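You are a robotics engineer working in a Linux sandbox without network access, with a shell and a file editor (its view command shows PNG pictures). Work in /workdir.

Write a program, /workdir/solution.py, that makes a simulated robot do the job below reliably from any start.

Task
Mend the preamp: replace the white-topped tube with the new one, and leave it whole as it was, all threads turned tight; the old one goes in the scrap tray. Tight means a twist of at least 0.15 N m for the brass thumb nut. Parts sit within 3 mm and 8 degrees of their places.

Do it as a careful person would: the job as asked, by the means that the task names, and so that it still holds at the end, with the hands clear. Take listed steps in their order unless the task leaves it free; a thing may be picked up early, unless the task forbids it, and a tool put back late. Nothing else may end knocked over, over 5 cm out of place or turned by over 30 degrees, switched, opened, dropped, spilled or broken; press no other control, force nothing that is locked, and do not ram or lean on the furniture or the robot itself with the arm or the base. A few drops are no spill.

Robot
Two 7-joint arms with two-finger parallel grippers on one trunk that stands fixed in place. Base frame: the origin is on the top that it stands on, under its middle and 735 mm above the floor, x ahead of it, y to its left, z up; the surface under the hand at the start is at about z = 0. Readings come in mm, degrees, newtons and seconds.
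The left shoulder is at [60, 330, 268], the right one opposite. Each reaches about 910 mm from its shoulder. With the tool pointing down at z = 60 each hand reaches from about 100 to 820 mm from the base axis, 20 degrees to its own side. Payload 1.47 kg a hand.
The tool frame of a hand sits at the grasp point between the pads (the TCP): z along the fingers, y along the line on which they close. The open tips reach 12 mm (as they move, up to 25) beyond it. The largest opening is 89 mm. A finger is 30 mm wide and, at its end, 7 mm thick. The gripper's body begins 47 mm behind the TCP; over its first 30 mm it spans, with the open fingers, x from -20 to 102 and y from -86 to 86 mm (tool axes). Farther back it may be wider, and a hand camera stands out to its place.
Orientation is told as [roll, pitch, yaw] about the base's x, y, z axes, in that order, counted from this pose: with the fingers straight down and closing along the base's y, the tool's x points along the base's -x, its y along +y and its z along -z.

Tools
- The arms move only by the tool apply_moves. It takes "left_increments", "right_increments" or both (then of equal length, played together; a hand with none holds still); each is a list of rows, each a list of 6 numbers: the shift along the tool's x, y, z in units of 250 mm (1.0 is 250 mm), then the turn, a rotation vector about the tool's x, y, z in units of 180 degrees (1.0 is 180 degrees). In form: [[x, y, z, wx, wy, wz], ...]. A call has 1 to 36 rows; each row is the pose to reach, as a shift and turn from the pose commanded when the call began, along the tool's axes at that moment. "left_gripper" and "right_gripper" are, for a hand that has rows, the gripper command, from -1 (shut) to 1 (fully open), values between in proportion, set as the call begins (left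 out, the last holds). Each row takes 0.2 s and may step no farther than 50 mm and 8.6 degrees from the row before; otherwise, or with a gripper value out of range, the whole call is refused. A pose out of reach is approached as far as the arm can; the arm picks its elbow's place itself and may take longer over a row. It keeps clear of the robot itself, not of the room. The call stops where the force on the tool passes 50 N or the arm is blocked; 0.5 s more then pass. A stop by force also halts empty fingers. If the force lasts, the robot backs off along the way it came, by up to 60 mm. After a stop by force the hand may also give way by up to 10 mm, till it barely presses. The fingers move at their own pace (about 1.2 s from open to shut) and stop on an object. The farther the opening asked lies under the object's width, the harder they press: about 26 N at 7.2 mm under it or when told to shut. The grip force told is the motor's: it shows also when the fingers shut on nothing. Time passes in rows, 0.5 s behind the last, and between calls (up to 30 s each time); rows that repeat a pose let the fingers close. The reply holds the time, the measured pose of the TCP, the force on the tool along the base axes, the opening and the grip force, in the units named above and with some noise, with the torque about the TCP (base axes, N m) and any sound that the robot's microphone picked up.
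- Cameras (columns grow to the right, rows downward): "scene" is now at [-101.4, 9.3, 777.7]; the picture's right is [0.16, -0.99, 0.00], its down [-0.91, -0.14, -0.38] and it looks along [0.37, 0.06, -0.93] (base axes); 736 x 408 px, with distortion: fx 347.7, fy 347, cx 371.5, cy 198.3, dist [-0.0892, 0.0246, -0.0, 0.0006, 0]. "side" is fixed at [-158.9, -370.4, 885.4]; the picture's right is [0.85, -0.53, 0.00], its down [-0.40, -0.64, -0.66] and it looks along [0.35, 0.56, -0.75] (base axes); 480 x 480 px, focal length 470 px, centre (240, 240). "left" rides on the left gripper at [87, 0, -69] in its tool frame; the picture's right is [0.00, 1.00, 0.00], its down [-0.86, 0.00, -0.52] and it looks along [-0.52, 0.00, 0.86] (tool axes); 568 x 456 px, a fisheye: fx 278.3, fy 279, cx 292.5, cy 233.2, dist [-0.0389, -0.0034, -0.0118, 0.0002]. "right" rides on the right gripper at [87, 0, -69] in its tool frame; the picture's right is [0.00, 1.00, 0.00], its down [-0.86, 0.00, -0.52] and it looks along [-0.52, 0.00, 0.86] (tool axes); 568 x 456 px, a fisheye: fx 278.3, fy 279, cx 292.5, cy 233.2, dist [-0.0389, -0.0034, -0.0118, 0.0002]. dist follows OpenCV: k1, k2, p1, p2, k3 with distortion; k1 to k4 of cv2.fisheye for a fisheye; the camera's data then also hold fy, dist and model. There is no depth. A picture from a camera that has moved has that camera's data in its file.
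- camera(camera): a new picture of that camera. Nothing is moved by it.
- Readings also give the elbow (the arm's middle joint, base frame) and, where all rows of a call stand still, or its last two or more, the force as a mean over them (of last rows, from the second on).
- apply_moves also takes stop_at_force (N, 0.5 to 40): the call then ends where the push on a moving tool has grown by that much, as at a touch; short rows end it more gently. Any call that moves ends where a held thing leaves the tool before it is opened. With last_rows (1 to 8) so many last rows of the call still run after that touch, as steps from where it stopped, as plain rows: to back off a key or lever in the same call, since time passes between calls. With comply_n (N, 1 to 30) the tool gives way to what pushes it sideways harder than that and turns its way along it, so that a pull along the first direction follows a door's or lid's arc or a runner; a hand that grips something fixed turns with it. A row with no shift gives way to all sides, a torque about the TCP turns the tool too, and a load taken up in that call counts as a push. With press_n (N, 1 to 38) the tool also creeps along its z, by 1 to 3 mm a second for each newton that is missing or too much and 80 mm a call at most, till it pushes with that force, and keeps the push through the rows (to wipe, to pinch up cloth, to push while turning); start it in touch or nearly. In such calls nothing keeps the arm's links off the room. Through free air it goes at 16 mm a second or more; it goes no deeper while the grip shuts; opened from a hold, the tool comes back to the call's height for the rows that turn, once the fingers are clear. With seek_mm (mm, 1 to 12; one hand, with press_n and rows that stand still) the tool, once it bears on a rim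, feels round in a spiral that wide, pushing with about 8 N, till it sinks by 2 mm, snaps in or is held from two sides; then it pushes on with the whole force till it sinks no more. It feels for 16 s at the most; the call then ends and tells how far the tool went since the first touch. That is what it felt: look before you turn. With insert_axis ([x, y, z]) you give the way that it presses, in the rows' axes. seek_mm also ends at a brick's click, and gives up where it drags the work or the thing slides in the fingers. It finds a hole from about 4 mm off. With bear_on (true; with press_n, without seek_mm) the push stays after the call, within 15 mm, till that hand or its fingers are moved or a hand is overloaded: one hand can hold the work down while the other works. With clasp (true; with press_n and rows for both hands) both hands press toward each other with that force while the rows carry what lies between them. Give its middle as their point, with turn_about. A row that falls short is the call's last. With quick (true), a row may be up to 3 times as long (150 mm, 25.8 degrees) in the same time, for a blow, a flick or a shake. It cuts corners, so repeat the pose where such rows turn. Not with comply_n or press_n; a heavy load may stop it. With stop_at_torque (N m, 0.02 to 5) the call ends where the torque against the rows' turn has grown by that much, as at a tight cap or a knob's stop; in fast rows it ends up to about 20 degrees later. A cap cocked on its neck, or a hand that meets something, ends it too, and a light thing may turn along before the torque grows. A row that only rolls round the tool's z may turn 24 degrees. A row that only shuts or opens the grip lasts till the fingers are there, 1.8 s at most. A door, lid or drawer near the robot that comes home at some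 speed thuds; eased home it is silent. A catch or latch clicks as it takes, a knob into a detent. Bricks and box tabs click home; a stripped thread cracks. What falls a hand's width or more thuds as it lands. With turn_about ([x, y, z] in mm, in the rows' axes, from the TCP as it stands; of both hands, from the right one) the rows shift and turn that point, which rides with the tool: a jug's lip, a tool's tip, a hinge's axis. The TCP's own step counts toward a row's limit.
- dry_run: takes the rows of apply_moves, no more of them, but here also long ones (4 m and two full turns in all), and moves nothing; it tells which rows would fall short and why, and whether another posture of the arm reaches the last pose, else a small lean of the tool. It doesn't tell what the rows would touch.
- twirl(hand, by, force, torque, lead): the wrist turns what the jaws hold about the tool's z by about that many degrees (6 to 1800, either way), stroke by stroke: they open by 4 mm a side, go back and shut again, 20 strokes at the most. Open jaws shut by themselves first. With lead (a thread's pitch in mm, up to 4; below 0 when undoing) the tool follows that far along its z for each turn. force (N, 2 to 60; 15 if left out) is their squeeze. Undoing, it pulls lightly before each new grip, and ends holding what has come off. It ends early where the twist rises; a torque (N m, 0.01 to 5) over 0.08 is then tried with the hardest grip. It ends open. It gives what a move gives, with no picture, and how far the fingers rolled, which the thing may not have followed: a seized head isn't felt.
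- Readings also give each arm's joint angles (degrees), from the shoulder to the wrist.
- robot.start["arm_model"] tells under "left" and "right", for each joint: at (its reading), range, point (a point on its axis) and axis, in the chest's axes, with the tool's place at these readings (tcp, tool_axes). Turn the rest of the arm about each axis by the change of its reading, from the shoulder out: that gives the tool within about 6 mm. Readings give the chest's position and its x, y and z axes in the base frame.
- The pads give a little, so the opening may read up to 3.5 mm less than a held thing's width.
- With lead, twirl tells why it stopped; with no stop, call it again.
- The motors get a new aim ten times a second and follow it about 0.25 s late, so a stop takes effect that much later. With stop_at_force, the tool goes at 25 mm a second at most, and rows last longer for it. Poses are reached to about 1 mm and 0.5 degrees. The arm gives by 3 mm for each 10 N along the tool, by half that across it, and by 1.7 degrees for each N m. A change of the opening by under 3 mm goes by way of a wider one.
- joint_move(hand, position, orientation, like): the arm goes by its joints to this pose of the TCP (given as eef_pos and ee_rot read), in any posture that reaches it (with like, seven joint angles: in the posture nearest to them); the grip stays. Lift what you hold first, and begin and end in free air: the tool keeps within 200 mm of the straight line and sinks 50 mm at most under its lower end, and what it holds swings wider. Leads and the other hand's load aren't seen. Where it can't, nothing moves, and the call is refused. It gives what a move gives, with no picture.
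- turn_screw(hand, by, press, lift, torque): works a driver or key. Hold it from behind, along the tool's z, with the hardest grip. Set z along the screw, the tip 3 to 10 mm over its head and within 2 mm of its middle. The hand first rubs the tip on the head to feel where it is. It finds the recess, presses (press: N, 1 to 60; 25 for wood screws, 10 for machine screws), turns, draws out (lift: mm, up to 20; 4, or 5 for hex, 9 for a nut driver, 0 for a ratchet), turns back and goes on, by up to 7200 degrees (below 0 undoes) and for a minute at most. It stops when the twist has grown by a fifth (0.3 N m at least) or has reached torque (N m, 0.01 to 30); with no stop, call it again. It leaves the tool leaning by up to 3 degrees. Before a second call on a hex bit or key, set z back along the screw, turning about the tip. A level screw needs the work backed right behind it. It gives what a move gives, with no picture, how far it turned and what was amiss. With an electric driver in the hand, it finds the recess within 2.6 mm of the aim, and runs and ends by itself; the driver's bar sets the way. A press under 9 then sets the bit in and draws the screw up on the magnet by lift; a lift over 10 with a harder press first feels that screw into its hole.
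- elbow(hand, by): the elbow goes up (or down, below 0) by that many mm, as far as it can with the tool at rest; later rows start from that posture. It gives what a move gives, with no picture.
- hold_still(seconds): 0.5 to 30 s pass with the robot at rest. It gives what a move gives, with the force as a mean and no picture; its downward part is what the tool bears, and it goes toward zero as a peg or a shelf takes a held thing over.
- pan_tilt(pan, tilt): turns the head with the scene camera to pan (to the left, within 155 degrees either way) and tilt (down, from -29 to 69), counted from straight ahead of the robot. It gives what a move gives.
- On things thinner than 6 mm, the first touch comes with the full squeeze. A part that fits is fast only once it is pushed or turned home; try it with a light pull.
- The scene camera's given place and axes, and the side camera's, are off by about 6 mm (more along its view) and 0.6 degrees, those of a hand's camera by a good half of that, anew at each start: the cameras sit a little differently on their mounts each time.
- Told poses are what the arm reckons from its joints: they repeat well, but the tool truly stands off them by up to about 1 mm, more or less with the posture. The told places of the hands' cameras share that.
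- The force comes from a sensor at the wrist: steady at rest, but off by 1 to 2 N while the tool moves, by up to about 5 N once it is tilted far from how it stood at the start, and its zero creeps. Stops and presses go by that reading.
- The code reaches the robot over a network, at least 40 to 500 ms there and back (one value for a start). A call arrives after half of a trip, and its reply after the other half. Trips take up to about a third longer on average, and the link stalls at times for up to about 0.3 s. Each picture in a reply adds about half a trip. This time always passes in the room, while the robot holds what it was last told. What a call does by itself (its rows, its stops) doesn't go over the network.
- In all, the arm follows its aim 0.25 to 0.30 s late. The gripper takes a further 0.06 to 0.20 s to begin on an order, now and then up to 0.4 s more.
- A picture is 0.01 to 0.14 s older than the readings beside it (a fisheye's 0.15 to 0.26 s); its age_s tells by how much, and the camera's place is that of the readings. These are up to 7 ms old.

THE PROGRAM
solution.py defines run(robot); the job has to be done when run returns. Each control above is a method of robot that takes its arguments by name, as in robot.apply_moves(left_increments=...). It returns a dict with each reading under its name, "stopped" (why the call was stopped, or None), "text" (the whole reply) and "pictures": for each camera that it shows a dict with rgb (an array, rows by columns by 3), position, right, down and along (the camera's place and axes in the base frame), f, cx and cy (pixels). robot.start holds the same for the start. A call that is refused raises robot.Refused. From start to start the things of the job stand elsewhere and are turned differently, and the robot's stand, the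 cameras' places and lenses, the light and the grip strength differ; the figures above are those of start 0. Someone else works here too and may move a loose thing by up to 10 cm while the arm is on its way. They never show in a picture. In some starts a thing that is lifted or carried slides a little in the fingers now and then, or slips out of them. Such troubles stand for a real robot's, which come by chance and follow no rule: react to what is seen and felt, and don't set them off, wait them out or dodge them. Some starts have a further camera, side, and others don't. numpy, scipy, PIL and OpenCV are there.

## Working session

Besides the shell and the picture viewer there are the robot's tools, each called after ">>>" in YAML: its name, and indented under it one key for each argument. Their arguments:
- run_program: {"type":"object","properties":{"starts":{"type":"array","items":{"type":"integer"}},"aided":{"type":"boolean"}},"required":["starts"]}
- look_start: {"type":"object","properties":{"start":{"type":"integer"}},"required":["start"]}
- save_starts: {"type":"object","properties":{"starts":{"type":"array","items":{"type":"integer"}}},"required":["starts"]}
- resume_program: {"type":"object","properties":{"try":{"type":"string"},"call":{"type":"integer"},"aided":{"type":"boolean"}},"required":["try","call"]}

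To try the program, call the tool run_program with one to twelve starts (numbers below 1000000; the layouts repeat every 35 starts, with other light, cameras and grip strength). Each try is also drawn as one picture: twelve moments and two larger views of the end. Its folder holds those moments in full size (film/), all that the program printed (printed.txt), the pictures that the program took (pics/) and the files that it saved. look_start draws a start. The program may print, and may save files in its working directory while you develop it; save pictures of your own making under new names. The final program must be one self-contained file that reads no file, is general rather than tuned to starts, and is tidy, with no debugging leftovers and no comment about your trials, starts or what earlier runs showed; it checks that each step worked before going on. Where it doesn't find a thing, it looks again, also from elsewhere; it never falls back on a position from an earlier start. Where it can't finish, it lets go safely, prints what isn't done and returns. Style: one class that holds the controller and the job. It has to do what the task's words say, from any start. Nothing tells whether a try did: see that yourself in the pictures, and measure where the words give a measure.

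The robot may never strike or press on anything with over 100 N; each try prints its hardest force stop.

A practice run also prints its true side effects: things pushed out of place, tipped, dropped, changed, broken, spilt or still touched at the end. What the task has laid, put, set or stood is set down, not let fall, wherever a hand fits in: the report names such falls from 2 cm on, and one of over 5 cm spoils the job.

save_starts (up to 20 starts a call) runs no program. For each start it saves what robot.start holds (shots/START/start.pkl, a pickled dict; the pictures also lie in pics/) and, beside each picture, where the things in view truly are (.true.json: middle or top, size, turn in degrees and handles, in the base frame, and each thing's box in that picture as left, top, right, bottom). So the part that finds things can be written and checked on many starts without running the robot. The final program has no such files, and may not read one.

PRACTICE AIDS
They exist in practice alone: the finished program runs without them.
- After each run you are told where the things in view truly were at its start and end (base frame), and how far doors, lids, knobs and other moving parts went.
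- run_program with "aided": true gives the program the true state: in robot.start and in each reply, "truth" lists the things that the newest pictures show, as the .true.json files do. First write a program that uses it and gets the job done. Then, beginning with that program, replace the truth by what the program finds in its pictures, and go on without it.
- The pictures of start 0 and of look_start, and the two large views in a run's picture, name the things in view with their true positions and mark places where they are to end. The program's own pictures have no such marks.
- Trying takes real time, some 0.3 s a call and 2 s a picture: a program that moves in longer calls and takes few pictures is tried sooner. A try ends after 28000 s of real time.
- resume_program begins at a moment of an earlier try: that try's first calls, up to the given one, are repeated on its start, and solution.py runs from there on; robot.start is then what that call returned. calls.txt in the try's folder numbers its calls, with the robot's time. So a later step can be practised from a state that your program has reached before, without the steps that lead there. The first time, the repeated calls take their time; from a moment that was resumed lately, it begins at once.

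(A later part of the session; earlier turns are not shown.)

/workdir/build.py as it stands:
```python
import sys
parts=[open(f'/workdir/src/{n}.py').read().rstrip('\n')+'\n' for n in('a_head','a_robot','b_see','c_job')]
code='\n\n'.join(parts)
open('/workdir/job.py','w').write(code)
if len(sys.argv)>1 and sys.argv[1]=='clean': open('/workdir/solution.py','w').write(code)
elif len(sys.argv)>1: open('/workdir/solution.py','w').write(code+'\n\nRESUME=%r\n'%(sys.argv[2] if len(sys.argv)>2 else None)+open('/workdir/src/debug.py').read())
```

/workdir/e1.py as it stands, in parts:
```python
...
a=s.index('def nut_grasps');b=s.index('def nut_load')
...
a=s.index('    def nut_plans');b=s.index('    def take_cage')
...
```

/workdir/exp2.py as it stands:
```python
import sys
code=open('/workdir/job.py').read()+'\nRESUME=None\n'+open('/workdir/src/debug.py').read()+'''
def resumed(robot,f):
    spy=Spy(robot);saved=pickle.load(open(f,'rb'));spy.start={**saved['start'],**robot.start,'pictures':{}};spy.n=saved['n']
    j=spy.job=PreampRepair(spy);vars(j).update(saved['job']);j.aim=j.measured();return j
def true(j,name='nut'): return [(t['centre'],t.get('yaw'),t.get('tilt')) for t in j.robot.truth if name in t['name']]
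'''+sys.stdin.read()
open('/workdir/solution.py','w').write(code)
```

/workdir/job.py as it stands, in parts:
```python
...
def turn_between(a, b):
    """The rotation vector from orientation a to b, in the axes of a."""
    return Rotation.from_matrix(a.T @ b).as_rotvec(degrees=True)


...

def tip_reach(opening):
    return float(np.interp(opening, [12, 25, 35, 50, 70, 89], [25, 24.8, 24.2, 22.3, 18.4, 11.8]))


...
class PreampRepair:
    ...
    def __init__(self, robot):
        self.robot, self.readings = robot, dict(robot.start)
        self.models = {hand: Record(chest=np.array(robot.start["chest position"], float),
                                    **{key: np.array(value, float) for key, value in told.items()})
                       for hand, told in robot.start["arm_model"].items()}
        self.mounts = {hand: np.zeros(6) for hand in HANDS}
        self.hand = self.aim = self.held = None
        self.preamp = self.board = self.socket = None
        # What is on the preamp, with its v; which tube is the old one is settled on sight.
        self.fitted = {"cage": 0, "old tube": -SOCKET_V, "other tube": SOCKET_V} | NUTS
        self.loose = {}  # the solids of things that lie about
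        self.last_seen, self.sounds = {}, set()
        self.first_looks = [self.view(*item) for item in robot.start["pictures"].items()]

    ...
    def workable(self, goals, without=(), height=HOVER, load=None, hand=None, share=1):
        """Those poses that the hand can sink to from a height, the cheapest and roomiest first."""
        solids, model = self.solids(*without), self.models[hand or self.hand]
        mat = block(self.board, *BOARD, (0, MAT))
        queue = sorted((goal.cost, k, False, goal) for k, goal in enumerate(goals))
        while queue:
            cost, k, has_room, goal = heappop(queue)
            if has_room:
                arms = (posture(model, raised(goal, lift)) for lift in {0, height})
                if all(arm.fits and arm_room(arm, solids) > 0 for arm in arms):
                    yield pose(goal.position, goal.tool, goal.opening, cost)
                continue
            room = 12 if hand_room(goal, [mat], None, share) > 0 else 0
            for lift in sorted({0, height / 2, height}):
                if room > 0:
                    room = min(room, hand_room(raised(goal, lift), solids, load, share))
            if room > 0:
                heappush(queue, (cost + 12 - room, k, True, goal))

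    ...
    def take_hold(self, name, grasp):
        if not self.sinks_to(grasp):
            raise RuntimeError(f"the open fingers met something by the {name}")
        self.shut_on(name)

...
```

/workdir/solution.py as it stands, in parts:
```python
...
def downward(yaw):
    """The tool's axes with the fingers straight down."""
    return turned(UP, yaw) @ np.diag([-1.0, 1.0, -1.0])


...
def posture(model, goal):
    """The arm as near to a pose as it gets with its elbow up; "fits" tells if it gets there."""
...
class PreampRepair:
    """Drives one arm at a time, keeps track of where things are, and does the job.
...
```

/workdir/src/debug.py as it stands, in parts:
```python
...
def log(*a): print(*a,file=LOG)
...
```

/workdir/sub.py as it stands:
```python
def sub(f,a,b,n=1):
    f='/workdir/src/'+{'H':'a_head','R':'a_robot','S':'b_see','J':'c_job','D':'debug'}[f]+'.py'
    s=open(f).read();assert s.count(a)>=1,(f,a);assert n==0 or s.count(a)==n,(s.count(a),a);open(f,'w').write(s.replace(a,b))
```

View /workdir/v/m194.png

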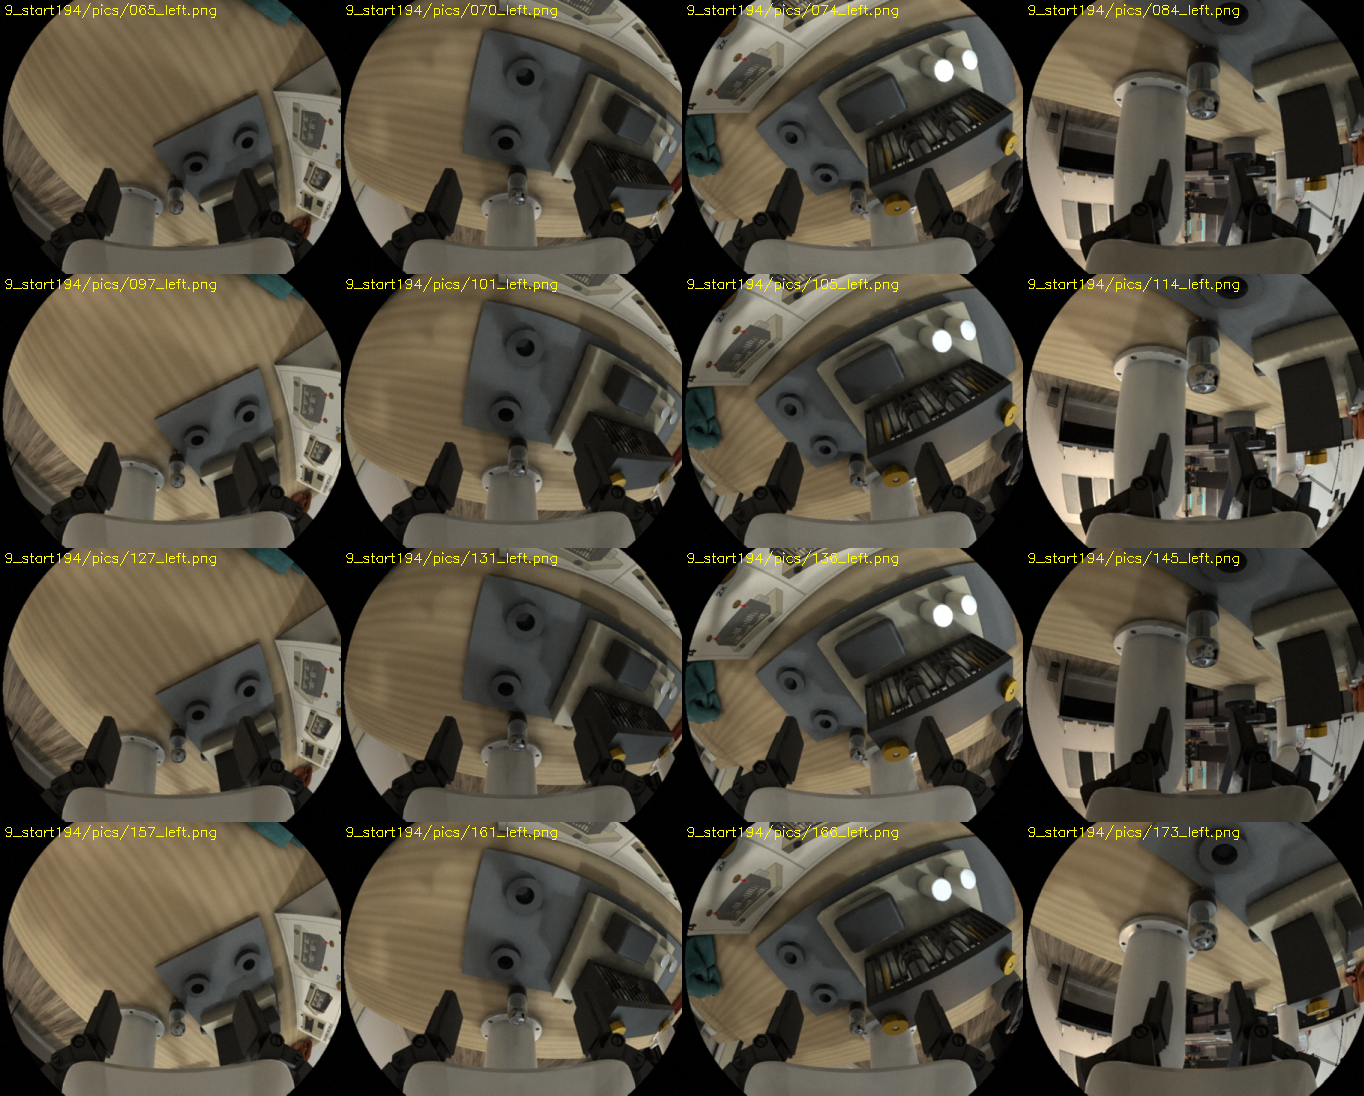

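```bash
cd /workdir && cp solution.py final_059.py && python3 build.py && cat > x_first.py <<'E'
_run=run
def run(robot):
    def stop(self,name): raise SystemExit('first steps only')
    PreampRepair.remove_nut=stop
    th=PreampRepair.take_hold
    def take_hold(self,name,grasp):
        log('GRASP',grasp.position,Rotation.from_matrix(grasp.tool@downward(0)).as_euler('xyz',degrees=True),grasp.opening,'arm',posture(self.models[self.hand],grasp).angles)
        return th(self,name,grasp)
    PreampRepair.take_hold=take_hold
    try: _run(robot)
    except SystemExit as e: print(e)
E
cat x_first.py | python3 exp2.py
```

```text
(no output)
```

>>> run_program:
  starts: [194]
  aided: true

```text
start 194: the program ran to its end; ended at 224 s after 126 calls; force stops 0; side effects: none; picture: runs/060_start194/film.png
truly, at the start (base frame, mm): tube cage middle [245.0, 200.0, 81.0], turned -90.0 degrees; tube middle [245.0, 226.0, 77.0], turned -90.0 degrees; tube middle [175.0, 349.0, 37.0], turned -117.0 degrees; brass thumb nut middle [245.0, 268.0, 129.0], turned -90.0 degrees; brass thumb nut middle [245.0, 132.0, 129.0], turned -90.0 degrees; white-topped tube middle [245.0, 174.0, 77.0], turned -90.0 degrees; scrap tray top [232.0, -238.0, 4.0], turned -109.0 degrees; preamp leaflet middle [510.0, 232.0, 133.0], turned -84.0 degrees; teal band t-shirt middle [455.0, 622.0, 36.0], its own corners (two of the hem, then the upper outer ends) [[376.0, 622.0, 2.0], [448.0, 633.0, 2.0], [502.0, 529.0, 1.0], [400.0, 705.0, 1.0]], the middle of its top edge [537.0, 609.0, 5.0], 19% lying open; tube preamp middle [269.0, 200.0, 72.0], turned -90.0 degrees; preamp board middle [275.0, 200.0, 12.0], turned -90.0 degrees
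truly, at the end (base frame, mm): tube cage middle [245.0, 200.0, 81.0], turned -90.0 degrees; tube middle [245.0, 226.0, 77.0], turned -90.0 degrees; tube middle [334.0, -15.0, 46.0], turned 3.0 degrees; brass thumb nut middle [245.0, 268.0, 129.0], turned -90.0 degrees; brass thumb nut middle [245.0, 132.0, 129.0], turned -90.0 degrees; white-topped tube middle [245.0, 174.0, 77.0], turned -90.0 degrees; scrap tray top [232.0, -238.0, 4.0], turned -109.0 degrees; orange band t-shirt middle [445.0, -222.0, 36.0], its own corners (two of the hem, then the upper outer ends) [[524.0, -223.0, 2.0], [452.0, -233.0, 2.0], [398.0, -130.0, 1.0], [500.0, -305.0, 1.0]], the middle of its top edge [363.0, -209.0, 5.0], 19% lying open; scrap tray middle [232.0, -238.0, 14.0], turned -109.0 degrees; tube preamp middle [269.0, 200.0, 72.0], turned -90.0 degrees; preamp board middle [275.0, 200.0, 12.0], turned -90.0 degrees; preamp leaflet middle [510.0, 232.0, 133.0], turned -84.0 degrees
Trying to stand the new tube ready: the open fingers met something by the new tube
first steps only
```

```bash
cd /workdir && cp final_059.py solution.py; sed -n '/stand the new/,$p' runs/060_start194/log.txt | cut -c1-330 | head -90
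```

```text
## stand the new tube ready after call 41 13:58:04 preamp [245.3 200.4   0. ]
43 t90 r 22  [357.9 -20.2 360.5] [  -0.    0. -141.] F [-0.2  0.1  0.1] Mz 0.0 w 88.7 q [ 74 -10 -25 105  -4  84  11] 
44 t91 r 2  [360.3 -29.4 365.8] [   0.    0. -135.] F [-0.3  0.3  0.1] Mz -0.01 w 88.7 q [ 74 -11 -25 105  -5  85   4] 
45 t92 r J  [360.2 -30.2 365.8] [   0.    0. -135.] F [-0.3  0.   0.2] Mz -0.01 w 88.7 q [ 46 -10  -1 105   0  85   0] 
46 t94 r J  [ 358.  -439.5  378.7] [  0.  -0. 160.] F [-0.1  0.2 -0.1] Mz -0.01 w 88.7 q [-20 -30   0 120   0  90   0] 
47 t99 l J  [386.3 481.8 421.5] [   0.    0. -155.] F [ 0.3 -0.1  0.2] Mz 0.0 w 88.7 q [-25 -20   0 105   0  95   0] 
49 t102 l 10  [244.1 470.7 151.8] [   0.   -0. -120.] F [0.2 0.  0.1] Mz 0.0 w 88.7 q [-36 -47  -2 168  -2  60  24] 
50 t103 l 1  [244.2 470.7 151.9] [   0.   -0. -120.] F [-0.3  0.2  0. ] Mz -0.01 w 88.7 q [-36 -47  -2 167  -2  60  24] 
51 PIC left
53 t105 l 9  [261.6 373.5 137. ] [  -0.    0. -165.] F [ 0.3 -0.1  0.1] Mz -0.01 w 88.7 q [-13 -54   1 173   1  61   2] 
54 t106 l 1  [261.5 373.6 136.9] [  -0.    0. -165.] F [ 0.2 -0.3  0.2] Mz 0.0 w 88.7 q [-13 -54   1 173   1  61   2] 
55 PIC left
57 t109 l 11  [295.9 280.4 151.4] [  0.   0. 150.] F [-0.3  0.3 -0.3] Mz 0.01 w 88.7 q [  8 -44   4 166   3  58 -21] 
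58 t110 l 1  [295.8 280.5 151.4] [  0.   0. 150.] F [ 0.2 -0.1 -0.2] Mz 0.01 w 88.7 q [  8 -44   4 166   3  58 -21] 
59 PIC left
   = spot_tube {centre=[172.4, 348.87, 37.0] axis=[0.0, 0.0, 1.0] tilt=0.0 score=0.31}
60 dry left hand would fall short: row 9, 10 (row 9: the arm would meet the robot's body; short by 38.0 mm and 0.0 degrees; no clear posture reaches the last pose from here; it does with the tool turned by [13.0, 23.0, -15.0] degrees abo
61 dry left hand would fall short: row 9 (row 9: the arm would meet the robot's body; short by 29.0 mm and 0.0 degrees; no clear posture reaches the last pose from here; it does with the tool turned by [9.0, 9.0, -7.0] degrees about the 
62 dry left hand would fall short: row 10, 11 (row 10: the arm would meet the robot's body; short by 33.0 mm and 0.0 degrees; no clear posture reaches the last pose from here; it does with the tool turned by [11.0, 18.0, -21.0] degrees a
64 t115 l 1 {'gripper': 0.01} [295.9 280.5 151.4] [  0.   0. 150.] F [ 0.1 -0.1 -0.3] Mz 0.01 w 45.2 q [  8 -44   4 166   3  58 -21] 
65 t120 l 18  [178.5 354.8 131.6] [   0.  -45. -135.] F [0.9 0.  0.1] Mz -0.09 w 45.2 q [-21 -22 -10 159   7  86  12] 
66 t120 l 1  [178.4 354.7 131.6] [   0.  -45. -135.] F [ 0.6 -0.1 -0.3] Mz -0.07 w 45.2 q [-21 -22 -10 159   7  86  12] 
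67 PIC left
   = fit_tube [173.46, 347.24, 37.0] 0.32
GRASP [178.4 354.9  61.5] [   0.  -45. -135.] 45 arm [-30.6  -7.7  -0.  162.2  10.8  69.9   6.6]
68 t123 l 15 {'stop_at_force': 8} [177.9 354.8  96. ] [   0.  -45. -135.] F [ 0.8 -0.1 -0.5] Mz -0.09 w 45.2 q [-21 -16 -11 161   8  78  10] 
!! the open fingers met something by the new tube
   truth [(tube cage, 245, 200, 81, -90, 0), (tube, 245, 226, 77, -90, 0), (tube, 175, 349, 37, -117, 0), (brass thu, 245, 268, 129, -90, 0), (brass thu, 245, 132, 129, -90, 0), (white-top, 245, 174, 77, -90, 0), (scrap tra, 232, -238, 4, -109, None), (tube prea, 269, 200, 72, -90, 0), (preamp bo, 275, 200, 12, -90, 0), (scrap t
## let go after call 68 13:58:50 preamp [245.3 200.4   0. ]
69 t124 l 5  [177.9 354.7 165.7] [   0.  -45. -135.] F [ 1.  -0.1 -0.2] Mz -0.11 w 45.2 q [-22 -27 -10 157   7  94  14] 
70 t126 l 3  [178.4 354.9 132.1] [   0.  -45. -135.] F [ 0.8 -0.2 -0.1] Mz -0.1 w 45.2 q [-21 -22 -10 159   7  86  12] 
   truth [(tube cage, 245, 200, 81, -90, 0), (tube, 245, 226, 77, -90, 0), (tube, 175, 349, 37, -117, 0), (brass thu, 245, 268, 129, -90, 0), (brass thu, 245, 132, 129, -90, 0), (white-top, 245, 174, 77, -90, 0), (scrap tra, 232, -238, 4, -109, None), (tube prea, 269, 200, 72, -90, 0), (preamp bo, 275, 200, 12, -90, 0), (scrap t
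## draw back after call 70 13:58:52 preamp [245.3 200.4   0. ]
72 t127 l 1 {'gripper': 1.0} [178.2 355.  132. ] [  -0.  -45. -135.] F [ 0.6 -0.2 -0.1] Mz -0.08 w 88.7 q [-21 -22 -10 159   7  86  12] 
73 t130 l 12  [386.3 482.4 421.6] [  -0.   -0. -155.] F [0.  0.3 0.1] Mz 0.0 w 88.7 q [-16 -20  -7 104  -2  95   2] 
74 t131 l J  [385.4 482.1 421.5] [  -0.    0. -155.] F [ 0.   0.2 -0.1] Mz 0.01 w 88.7 q [-23 -20  -1 105  -1  95   1] 
   truth [(tube cage, 245, 200, 81, -90, 0), (tube, 245, 226, 77, -90, 0), (tube, 175, 349, 37, -117, 0), (brass thu, 245, 268, 129, -90, 0), (brass thu, 245, 132, 129, -90, 0), (white-top, 245, 174, 77, -90, 0), (scrap tra, 232, -238, 4, -109, None), (scrap tra, 232, -238, 14, -109, 0)]
## stand the new tube ready after call 74 13:58:55 preamp [245.3 200.4   0. ]
76 t134 l 10  [241.9 469.4 151.7] [   0.    0. -120.] F [ 0.   0.6 -0.3] Mz 0.0 w 88.7 q [-36 -48  -2 168  -1  60  23] 
77 t135 l 1  [242.1 469.4 151.9] [   0.    0. -120.] F [-0.1  0.4 -0.2] Mz 0.0 w 88.7 q [-36 -48  -2 168  -1  60  23] 
78 PIC left
80 t138 l 9  [259.5 371.8 137.3] [   0.    0. -165.] F [ 0.2  0.5 -0.3] Mz 0.0 w 88.7 q [-13 -55   1 174   1  62   2] 
81 t138 l 1  [259.5 371.9 137.4] [   0.    0. -165.] F [0.3 0.6 0.1] Mz 0.0 w 88.7 q [-13 -55   1 174   1  62   2] 
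82 PIC left
84 t141 l 11  [293.2 278.3 151.9] [  0.  -0. 150.] F [0.2 0.1 0. ] Mz 0.0 w 88.7 q [  8 -45   4 166   4  58 -20] 
85 t142 l 1  [293.2 278.5 152. ] [  0.  -0. 150.] F [0.2 0.2 0.2] Mz 0.0 w 88.7 q [  8 -45   4 166   4  58 -20] 
86 PIC left
   = spot_tube {centre=[172.6, 348.67, 37.0] axis=[0.0, 0.0, 1.0] tilt=0.0 score=0.33}
87 dry left hand would fall short: row 10, 11 (row 10: the arm would meet the robot's body; short by 38.0 mm and 0.0 degrees; no clear posture reaches the last pose from here; it does with the tool turned by [13.0, 22.0, -15.0] degrees a
89 t147 l 1 {'gripper': 0.01} [293.2 278.5 151.9] [  0.  -0. 150.] F [-0.1  0.1 -0.3] Mz -0.01 w 45.2 q [  8 -45   4 166   3  58 -20] 
90 t150 l 16  [176.7 353.5 133.6] [   0.  -30. -135.] F [ 0.8 -0.3 -0.1] Mz -0.07 w 45.2 q [-23 -42  -5 168   6  83  16] 
91 t151 l 1  [176.7 353.5 133.6] [   0.  -30. -135.] F [ 0.5 -0.1 -0.1] Mz -0.04 w 45.2 q [-23 -42  -5 168   6  83  16] 
92 PIC left
   = fit_tube [172.9, 347.42, 37.0] 0.33
GRASP [176.8 352.9  63.4] [   0.  -30. -135.] 45 arm [-27.  -28.5   0.  173.5   9.9  64.1  11.4]
93 t157 l 15 {'stop_at_force': 8} [176.9 353.1  63.3] [   0.  -30. -135.] F [-0.1 -0.2  0.1] Mz -0.02 w 45.2 q [  39 -112  -88  165  -61  119   82] 
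      LOW elbow [-120.1, 542.1, 162.0]
94 t158 l 1 {'gripper': -1.0} [176.9 353.1  63.2] [   0.  -30. -135.] F [ 0.5 -0.1  0. ] Mz -0.05 w 26.8 q [  39 -112  -88  165  -61  119   82] 
      LOW elbow [-120.1, 542.1, 162.0]
95 t162 l 15 {'stop_at_force': 9} [177.2 352.9 133.5] [   0.  -30. -135.] F [ 0.4 -0.4 -0.5] Mz -0.07 w 26.8 q [ 42 -96 -68 163 -40 110  79] 
      LOW elbow [-124.9, 563.1, 257.9]
96 t163 l J {'by': 200} [177.3 352.9 133.3] [   0.  -30. -135.] F [ 0.5 -0.2 -0.4] Mz -0.05 w 26.8 q [ 15 -56 -46 167 -18  86  44] 
98 t169 l 22  [359.1 288.  171.4] [ -6. -16. 100.] F [ 0.1 -0.2 -0.6] Mz 0.01 w 26.8 q [ 70 -41 -46 151 -46  74 -29] 
99 t173 l 18  [329.7 -13.  142.7] [  0. -30. -15.] F [-0.4  0.5 -0.5] Mz -0.02 w 26.8 q [111 -14 -54 147 -64  34 -87] 
      nuts [(268, -90), (132, -90)]
100 t176 l 13 {'stop_at_force': 5} [330.9 -13.   78.8] [  0. -30. -15.] F [-0.2  0.1 -0.2] Mz 0.01 w 26.8 q [109   5 -57 147 -67  15 -78] 
101 t178 l 10 {'stop_at_force': 4} [330.3 -13.8  72.3] [  0. -30. -15.] F [-0.3  0.7  0.4] Mz -0.01 w 26.8 q [109   7 -56 147 -68  13 -77] STOP stopped in row 6 (left hand): the force on the tool changed by as much as was asked; the commanded pose now li
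102 t179 l 1 {'gripper': -0.13} [330.3 -13.8  72.3] [  0. -30. -15.] F [-0.5  0.5 -0.2] Mz -0.01 w 38.9 q [109   7 -56 147 -68  13 -77] 
103 t181 l 5  [329.5 -13.2 142. ] [  0. -30. -15.] F [-0.3  0.7 -0.6] Mz -0.03 w 38.9 q [108 -13 -52 147 -63  33 -88] 
104 t182 l J {'by': 200} [329.9 -13.4 142. ] [  0. -30. -15.] F [-0.3  0.7 -0.6] Mz -0.04 w 38.9 q [ 67  -8 -11 148 -53  26 -94] 
106 t184 l 1 {'gripper': 1.0} [330.1 -13.7 142.4] [  0. -30. -15.] F [-0.3  0.6 -0.5] Mz -0.03 w 88.7 q [ 67  -8 -12 148 -53  26 -94] 
107 t189 l 22  [469.  334.8 344.1] [-14.  -4. 130.] F [ 0.2  0.1 -0.1] Mz 0.01 w 88.7 q [ 35 -22 -23 120 -22  76 -34] 
108 t192 l 14  [383.4 481.9 421. ] [   0.    0. -155.] F [ 0.2 -0.1  0.5] Mz -0.01 w 88.7 q [ 16 -25 -29 105 -12  96  12] 
109 t194 l J  [385.7 481.9 421.2] [   0.    0. -155.] F [ 0.1  0.3 -0.4] Mz -0.01 w 88.7 q [-24 -20  -1 105   0  95   0] 
110 t198 l J  [-510.5  449.5  159.8] [  0.   0. -12.] F [0.3 0.2 0. ] Mz 0.0 w 88.7 q [-165   25   -4   95    2   60   -2] 
111 t200 r J  [360.3 -30.2 365.8] [  -0.   -0. -135.] F [-0.5  0.2  0.1] Mz -0.01 w 88.7 q [ 45 -10   0 105   0  85   0] 
113 t206 r 22  [280.1  29.  177.2] [ -0.  -0. -46.] F [-0.4  0.2  0. ] Mz -0.01 w 88.7 q [ 54  -6   4 132   0  54 -76] 
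114 t207 r 5  [258.3  28.6 145.6] [  0.  -0. -30.] F [-0.3  0.1  0.2] Mz -0.01 w 88.7 q [ 56  -5   5 137   0  48 -90] 
115 t209 r 1  [258.2  29.3 145.7] [  0.  -0. -30.] F [-0.4  0.1  0.2] Mz -0.01 w 88.7 q [ 56  -5   5 137   0  48 -89] 
116 PIC right
118 t214 r 22  [370.7  61.2 146.5] [  -0.   -0. -113.] F [-0.6  0.2 -0.2] Mz -0.01 w 88.7 q [ 51  11   0 117   0  52 -16] 
119 t215 r 3  [381.1  63.  146.3] [  -0.   -0. -120.] F [-0.4 -0.1 -0.1] Mz -0.02 w 88.7 q [ 51  12  -1 116   0  52 -10] 
120 t216 r 1  [381.   62.9 146.4] [   0.   -0. -120.] F [-0.4 -0.1  0. ] Mz -0.02 w 88.7 q [ 51  12  -1 116   0  52 -10] 
121 PIC right
123 t222 r 22  [317.1 -95.7 147. ] [-0. -0. 82.] F [-0.4  0.1  0. ] Mz -0.03 w 88.7 q [ 46 -17  -4 149  -2  48 141] 
124 t223 r 2  [ 313.1 -102.8  145.6] [-0. -0. 75.] F [-0.1  0.1  0.2] Mz -0.01 w 88.7 q [ 44 -19  -2 150  -1  48 148] 
125 t223 r 1  [ 313.2 -102.7  145.7] [-0. -0. 75.] F [-0.4  0.1  0. ] Mz -0.01 w 88.7 q [ 44 -19  -3 150  -1  48 148] 
126 PIC right
   = spot_tube {centre=[334.29, -13.36, 46.0] axis=[0.0, 0.0, 1.0] tilt=0.0 score=0.37}
   truth [(tube cage, 245, 200, 81, -90, 0), (tube, 245, 226, 77, -90, 0), (tube, 334, -15, 46, 3, 0), (brass thu, 245, 268, 129, -90, 0), (brass thu, 245, 132, 129, -90, 0), (white-top, 245, 174, 77, -90, 0), (scrap tra, 232, -238, 4, -109, None), (scrap tra, 232, -238, 14, -109, 0), (tube prea, 269, 200, 72, -90, 0), (preamp b
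```

```bash
cd /workdir && grep -n "def between" -B2 -A6 src/*.py | head -30; grep -n "self.last_seen, self.sounds\|def take_hold\|queue = sorted" src/*.py; cat sub.py; python3 - <<'E'
from sub import sub
import glob
def where(t):
    return [k for k,f in dict(H='a_head',R='a_robot',S='b_see',J='c_job').items() if t in open(f'src/{f}.py').read()][0]
def s(a,b): sub(where(a),a,b)
s('''def tip_reach(opening):''','''def alike(a, b):
    return np.linalg.norm(a.position - b.position) < 10 and np.linalg.norm(turn_between(a.tool, b.tool)) < 20


def tip_reach(opening):''')
s('''        self.last_seen, self.sounds = {}, set()
''','''        self.barred = []  # grasps that the hand didn't get down to
        self.last_seen, self.sounds = {}, set()
''')
s('''        queue = sorted((goal.cost, k, False, goal) for k, goal in enumerate(goals))
''','''        queue = sorted((goal.cost + 30 * sum(alike(goal, grasp) for grasp in self.barred), k, False, goal)
                       for k, goal in enumerate(goals))
''')
s('''            raise RuntimeError(f"the open fingers met something by the {name}")
''','''            self.barred.append(grasp)
            raise RuntimeError(f"the open fingers didn't get down round the {name}")
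''')
E
python3 build.py && cat x_first.py | python3 exp2.py
```

```text
src/a_robot.py-14-
src/a_robot.py-15-
src/a_robot.py:16:def between(a, b, share):
src/a_robot.py-17-    return pose(a.position + (b.position - a.position) * share,
src/a_robot.py-18-                a.tool @ turned(turn_between(a.tool, b.tool), share))
src/a_robot.py-19-
src/a_robot.py-20-
src/a_robot.py-21-def tip_reach(opening):
src/a_robot.py-22-    return float(np.interp(opening, [12, 25, 35, 50, 70, 89], [25, 24.8, 24.2, 22.3, 18.4, 11.8]))
src/c_job.py:20:        self.last_seen, self.sounds = {}, set()
src/c_job.py:194:        queue = sorted((goal.cost, k, False, goal) for k, goal in enumerate(goals))
src/c_job.py:285:    def take_hold(self, name, grasp):
def sub(f,a,b,n=1):
    f='/workdir/src/'+{'H':'a_head','R':'a_robot','S':'b_see','J':'c_job','D':'debug'}[f]+'.py'
    s=open(f).read();assert s.count(a)>=1,(f,a);assert n==0 or s.count(a)==n,(s.count(a),a);open(f,'w').write(s.replace(a,b))
```

>>> run_program:
  starts: [194,19,54,229,264,299]
  aided: true

```text
start 194: the program ran to its end; ended at 218 s after 121 calls; force stops 0; side effects: none; picture: runs/061_start194/film.png
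truly, at the start (base frame, mm): tube cage middle [245.0, 200.0, 81.0], turned -90.0 degrees; tube middle [245.0, 226.0, 77.0], turned -90.0 degrees; tube middle [175.0, 349.0, 37.0], turned -117.0 degrees; brass thumb nut middle [245.0, 268.0, 129.0], turned -90.0 degrees; brass thumb nut middle [245.0, 132.0, 129.0], turned -90.0 degrees; white-topped tube middle [245.0, 174.0, 77.0], turned -90.0 degrees; scrap tray top [232.0, -238.0, 4.0], turned -109.0 degrees; preamp leaflet middle [510.0, 232.0, 133.0], turned -84.0 degrees; teal band t-shirt middle [455.0, 622.0, 36.0], its own corners (two of the hem, then the upper outer ends) [[376.0, 622.0, 2.0], [448.0, 633.0, 2.0], [502.0, 529.0, 1.0], [400.0, 705.0, 1.0]], the middle of its top edge [537.0, 609.0, 5.0], 19% lying open; tube preamp middle [269.0, 200.0, 72.0], turned -90.0 degrees; preamp board middle [275.0, 200.0, 12.0], turned -90.0 degrees
truly, at the end (base frame, mm): tube cage middle [245.0, 200.0, 81.0], turned -90.0 degrees; tube middle [245.0, 226.0, 77.0], turned -90.0 degrees; tube middle [337.0, -17.0, 46.0], turned 118.0 degrees; brass thumb nut middle [245.0, 268.0, 129.0], turned -90.0 degrees; brass thumb nut middle [245.0, 132.0, 129.0], turned -90.0 degrees; white-topped tube middle [245.0, 174.0, 77.0], turned -90.0 degrees; scrap tray top [232.0, -238.0, 4.0], turned -109.0 degrees; tube preamp middle [269.0, 200.0, 72.0], turned -90.0 degrees; preamp board middle [275.0, 200.0, 12.0], turned -90.0 degrees; scrap tray middle [232.0, -238.0, 14.0], turned -109.0 degrees; preamp leaflet middle [510.0, 232.0, 133.0], turned -84.0 degrees; orange band t-shirt middle [445.0, -222.0, 36.0], its own corners (two of the hem, then the upper outer ends) [[524.0, -223.0, 2.0], [452.0, -233.0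, 2.0], [398.0, -130.0, 1.0], [500.0, -305.0, 1.0]], the middle of its top edge [363.0, -209.0, 5.0], 19% lying open
Trying to stand the new tube ready: the open fingers didn't get down round the new tube
first steps only

start 19: the program ran to its end; ended at 208 s after 97 calls; force stops 0; side effects: none; picture: runs/061_start19/film.png
truly, at the start (base frame, mm): tube cage middle [245.0, 200.0, 81.0], turned -90.0 degrees; tube middle [245.0, 226.0, 77.0], turned -90.0 degrees; tube middle [175.0, 349.0, 37.0], turned -117.0 degrees; brass thumb nut middle [245.0, 268.0, 129.0], turned -90.0 degrees; brass thumb nut middle [245.0, 132.0, 129.0], turned -90.0 degrees; white-topped tube middle [245.0, 174.0, 77.0], turned -90.0 degrees; scrap tray top [232.0, -238.0, 4.0], turned -109.0 degrees; teal band t-shirt middle [455.0, 622.0, 36.0], its own corners (two of the hem, then the upper outer ends) [[376.0, 622.0, 2.0], [448.0, 633.0, 2.0], [502.0, 529.0, 1.0], [400.0, 705.0, 1.0]], the middle of its top edge [537.0, 609.0, 5.0], 19% lying open; preamp leaflet middle [510.0, 232.0, 133.0], turned -84.0 degrees; tube preamp middle [269.0, 200.0, 72.0], turned -90.0 degrees; preamp board middle [275.0, 200.0, 12.0], turned -90.0 degrees; orange band t-shirt middle [445.0, -222.0, 36.0], its own corners (two of the hem, then the upper outer ends) [[524.0, -223.0, 2.0], [452.0, -233.0, 2.0], [398.0, -130.0, 1.0], [500.0, -305.0, 1.0]], the middle of its top edge [363.0, -209.0, 5.0], 19% lying open
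truly, at the end (base frame, mm): tube cage middle [245.0, 200.0, 81.0], turned -90.0 degrees; tube middle [245.0, 226.0, 77.0], turned -90.0 degrees; tube middle [337.0, -15.0, 46.0], turned 3.0 degrees; brass thumb nut middle [245.0, 268.0, 129.0], turned -90.0 degrees; brass thumb nut middle [245.0, 132.0, 129.0], turned -90.0 degrees; white-topped tube middle [245.0, 174.0, 77.0], turned -90.0 degrees; scrap tray top [232.0, -238.0, 4.0], turned -109.0 degrees; orange band t-shirt middle [445.0, -222.0, 36.0], its own corners (two of the hem, then the upper outer ends) [[524.0, -223.0, 2.0], [452.0, -233.0, 2.0], [398.0, -130.0, 1.0], [500.0, -305.0, 1.0]], the middle of its top edge [363.0, -209.0, 5.0], 19% lying open; scrap tray middle [232.0, -238.0, 14.0], turned -109.0 degrees; tube preamp middle [269.0, 200.0, 72.0], turned -90.0 degrees; preamp board middle [275.0, 200.0, 12.0], turned -90.0 degrees; preamp leaflet middle [510.0, 232.0, 133.0], turned -84.0 degrees
first steps only

start 54: the program ran to its end; ended at 196 s after 97 calls; force stops 0; side effects: none; picture: runs/061_start54/film.png
truly, at the start (base frame, mm): tube cage middle [245.0, 200.0, 81.0], turned -90.0 degrees; tube middle [245.0, 226.0, 77.0], turned -90.0 degrees; tube middle [175.0, 349.0, 37.0], turned -117.0 degrees; brass thumb nut middle [245.0, 268.0, 129.0], turned -90.0 degrees; brass thumb nut middle [245.0, 132.0, 129.0], turned -90.0 degrees; white-topped tube middle [245.0, 174.0, 77.0], turned -90.0 degrees; scrap tray top [232.0, -238.0, 4.0], turned -109.0 degrees; teal band t-shirt middle [455.0, 622.0, 36.0], its own corners (two of the hem, then the upper outer ends) [[376.0, 622.0, 2.0], [448.0, 633.0, 2.0], [502.0, 529.0, 1.0], [400.0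, 705.0, 1.0]], the middle of its top edge [537.0, 609.0, 5.0], 19% lying open; tube preamp middle [269.0, 200.0, 72.0], turned -90.0 degrees; preamp leaflet middle [510.0, 232.0, 133.0], turned -84.0 degrees; preamp board middle [275.0, 200.0, 12.0], turned -90.0 degrees
truly, at the end (base frame, mm): tube cage middle [245.0, 200.0, 81.0], turned -90.0 degrees; tube middle [245.0, 226.0, 77.0], turned -90.0 degrees; tube middle [340.0, -16.0, 46.0], turned 8.0 degrees; brass thumb nut middle [245.0, 268.0, 129.0], turned -90.0 degrees; brass thumb nut middle [245.0, 132.0, 129.0], turned -90.0 degrees; white-topped tube middle [245.0, 174.0, 77.0], turned -90.0 degrees; scrap tray top [232.0, -238.0, 4.0], turned -109.0 degrees; orange band t-shirt middle [445.0, -222.0, 36.0], its own corners (two of the hem, then the upper outer ends) [[524.0, -223.0, 2.0], [452.0, -233.0, 2.0], [398.0, -130.0, 1.0], [500.0, -305.0, 1.0]], the middle of its top edge [363.0, -209.0, 5.0], 19% lying open; scrap tray middle [232.0, -238.0, 14.0], turned -109.0 degrees; tube preamp middle [269.0, 200.0, 72.0], turned -90.0 degrees; preamp board middle [275.0, 200.0, 12.0], turned -90.0 degrees; preamp leaflet middle [510.0, 232.0, 133.0], turned -84.0 degrees
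first steps only

start 229: the program ran to its end; ended at 195 s after 98 calls; force stops 0; side effects: none; picture: runs/061_start229/film.png
truly, at the start (base frame, mm): tube cage middle [245.0, 200.0, 81.0], turned -90.0 degrees; tube middle [245.0, 226.0, 77.0], turned -90.0 degrees; tube middle [175.0, 349.0, 37.0], turned -117.0 degrees; brass thumb nut middle [245.0, 268.0, 129.0], turned -90.0 degrees; brass thumb nut middle [245.0, 132.0, 129.0], turned -90.0 degrees; white-topped tube middle [245.0, 174.0, 77.0], turned -90.0 degrees; scrap tray top [232.0, -238.0, 4.0], turned -109.0 degrees; teal band t-shirt middle [455.0, 622.0, 36.0], its own corners (two of the hem, then the upper outer ends) [[376.0, 622.0, 2.0], [448.0, 633.0, 2.0], [502.0, 529.0, 1.0], [400.0, 705.0, 1.0]], the middle of its top edge [537.0, 609.0, 5.0], 19% lying open; tube preamp middle [269.0, 200.0, 72.0], turned -90.0 degrees; preamp leaflet middle [510.0, 232.0, 133.0], turned -84.0 degrees; preamp board middle [275.0, 200.0, 12.0], turned -90.0 degrees
truly, at the end (base frame, mm): tube cage middle [245.0, 200.0, 81.0], turned -90.0 degrees; tube middle [245.0, 226.0, 77.0], turned -90.0 degrees; tube middle [339.0, -15.0, 46.0], turned 8.0 degrees; brass thumb nut middle [245.0, 268.0, 129.0], turned -90.0 degrees; brass thumb nut middle [245.0, 132.0, 129.0], turned -90.0 degrees; white-topped tube middle [245.0, 174.0, 77.0], turned -90.0 degrees; scrap tray top [232.0, -238.0, 4.0], turned -109.0 degrees; orange band t-shirt middle [445.0, -222.0, 36.0], its own corners (two of the hem, then the upper outer ends) [[524.0, -223.0, 2.0], [452.0, -233.0, 2.0], [398.0, -130.0, 1.0], [500.0, -305.0, 1.0]], the middle of its top edge [363.0, -209.0,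 5.0], 19% lying open; scrap tray middle [232.0, -238.0, 14.0], turned -109.0 degrees; tube preamp middle [269.0, 200.0, 72.0], turned -90.0 degrees; preamp board middle [275.0, 200.0, 12.0], turned -90.0 degrees; preamp leaflet middle [510.0, 232.0, 133.0], turned -84.0 degrees
first steps only

start 264: the program ran to its end; ended at 204 s after 97 calls; force stops 0; side effects: none; picture: runs/061_start264/film.png
truly, at the start (base frame, mm): tube cage middle [245.0, 200.0, 81.0], turned -90.0 degrees; tube middle [245.0, 226.0, 77.0], turned -90.0 degrees; tube middle [175.0, 349.0, 37.0], turned -117.0 degrees; brass thumb nut middle [245.0, 268.0, 129.0], turned -90.0 degrees; brass thumb nut middle [245.0, 132.0, 129.0], turned -90.0 degrees; white-topped tube middle [245.0, 174.0, 77.0], turned -90.0 degrees; scrap tray top [232.0, -238.0, 4.0], turned -109.0 degrees; tube preamp middle [269.0, 200.0, 72.0], turned -90.0 degrees; preamp leaflet middle [510.0, 232.0, 133.0], turned -84.0 degrees; preamp board middle [275.0, 200.0, 12.0], turned -90.0 degrees; orange band t-shirt middle [445.0, -222.0, 36.0], its own corners (two of the hem, then the upper outer ends) [[524.0, -223.0, 2.0], [452.0, -233.0, 2.0], [398.0, -130.0, 1.0], [500.0, -305.0, 1.0]], the middle of its top edge [363.0, -209.0, 5.0], 19% lying open
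truly, at the end (base frame, mm): tube cage middle [245.0, 200.0, 81.0], turned -90.0 degrees; tube middle [245.0, 226.0, 77.0], turned -90.0 degrees; tube middle [337.0, -14.0, 46.0], turned 3.0 degrees; brass thumb nut middle [245.0, 268.0, 129.0], turned -90.0 degrees; brass thumb nut middle [245.0, 132.0, 129.0], turned -90.0 degrees; white-topped tube middle [245.0, 174.0, 77.0], turned -90.0 degrees; scrap tray top [232.0, -238.0, 4.0], turned -109.0 degrees; orange band t-shirt middle [445.0, -222.0, 36.0], its own corners (two of the hem, then the upper outer ends) [[524.0, -223.0, 2.0], [452.0, -233.0, 2.0], [398.0, -130.0, 1.0], [500.0, -305.0, 1.0]], the middle of its top edge [363.0, -209.0, 5.0], 19% lying open; scrap tray middle [232.0, -238.0, 14.0], turned -109.0 degrees; tube preamp middle [269.0, 200.0, 72.0], turned -90.0 degrees; preamp board middle [275.0, 200.0, 12.0], turned -90.0 degrees; preamp leaflet middle [510.0, 232.0, 133.0], turned -84.0 degrees
first steps only

start 299: the program ran to its end; ended at 250 s after 125 calls; force stops 0; side effects: none; picture: runs/061_start299/film.png
truly, at the start (base frame, mm): tube cage middle [245.0, 200.0, 81.0], turned -90.0 degrees; tube middle [245.0, 226.0, 77.0], turned -90.0 degrees; tube middle [175.0, 349.0, 37.0], turned -117.0 degrees; brass thumb nut middle [245.0, 268.0, 129.0], turned -90.0 degrees; brass thumb nut middle [245.0, 132.0, 129.0], turned -90.0 degrees; white-topped tube middle [245.0, 174.0, 77.0], turned -90.0 degrees; scrap tray top [232.0, -238.0, 4.0], turned -109.0 degrees; teal band t-shirt middle [455.0, 622.0, 36.0], its own corners (two of the hem, then the upper outer ends) [[376.0, 622.0, 2.0], [448.0, 633.0, 2.0], [502.0, 529.0, 1.0],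 [400.0, 705.0, 1.0]], the middle of its top edge [537.0, 609.0, 5.0], 19% lying open; preamp leaflet middle [510.0, 232.0, 133.0], turned -84.0 degrees; tube preamp middle [269.0, 200.0, 72.0], turned -90.0 degrees; preamp board middle [275.0, 200.0, 12.0], turned -90.0 degrees
truly, at the end (base frame, mm): tube cage middle [245.0, 200.0, 81.0], turned -90.0 degrees; tube middle [245.0, 226.0, 77.0], turned -90.0 degrees; tube middle [338.0, -16.0, 46.0], turned 123.0 degrees; brass thumb nut middle [245.0, 268.0, 129.0], turned -90.0 degrees; brass thumb nut middle [245.0, 132.0, 129.0], turned -90.0 degrees; white-topped tube middle [245.0, 174.0, 77.0], turned -90.0 degrees; scrap tray top [232.0, -238.0, 4.0], turned -109.0 degrees; orange band t-shirt middle [445.0, -222.0, 36.0], its own corners (two of the hem, then the upper outer ends) [[524.0, -222.0, 2.0], [452.0, -233.0, 2.0], [398.0, -129.0, 1.0], [500.0, -305.0, 1.0]], the middle of its top edge [363.0, -209.0, 5.0], 19% lying open; scrap tray middle [232.0, -238.0, 14.0], turned -109.0 degrees; tube preamp middle [269.0, 200.0, 72.0], turned -90.0 degrees; preamp board middle [275.0, 200.0, 12.0], turned -90.0 degrees; preamp leaflet middle [510.0, 232.0, 133.0], turned -84.0 degrees
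Trying to stand the new tube ready: the open fingers didn't get down round the new tube
first steps only
```

```bash
cd /workdir && python3 build.py clean && diff final_059.py solution.py; awk '{ if (length($0) > m) m = length($0) } END { print m }' solution.py; cp solution.py final_062.py; cp -r src src_bak062
```

```text
263a264,267
> def alike(a, b):
>     return np.linalg.norm(a.position - b.position) < 10 and np.linalg.norm(turn_between(a.tool, b.tool)) < 20
> 
> 
962a967
>         self.barred = []  # grasps that the hand didn't get down to
1137c1142,1143
<         queue = sorted((goal.cost, k, False, goal) for k, goal in enumerate(goals))
---
>         queue = sorted((goal.cost + 30 * sum(alike(goal, grasp) for grasp in self.barred), k, False, goal)
>                        for k, goal in enumerate(goals))
1230c1236,1237
<             raise RuntimeError(f"the open fingers met something by the {name}")
---
>             self.barred.append(grasp)
>             raise RuntimeError(f"the open fingers didn't get down round the {name}")
116
```

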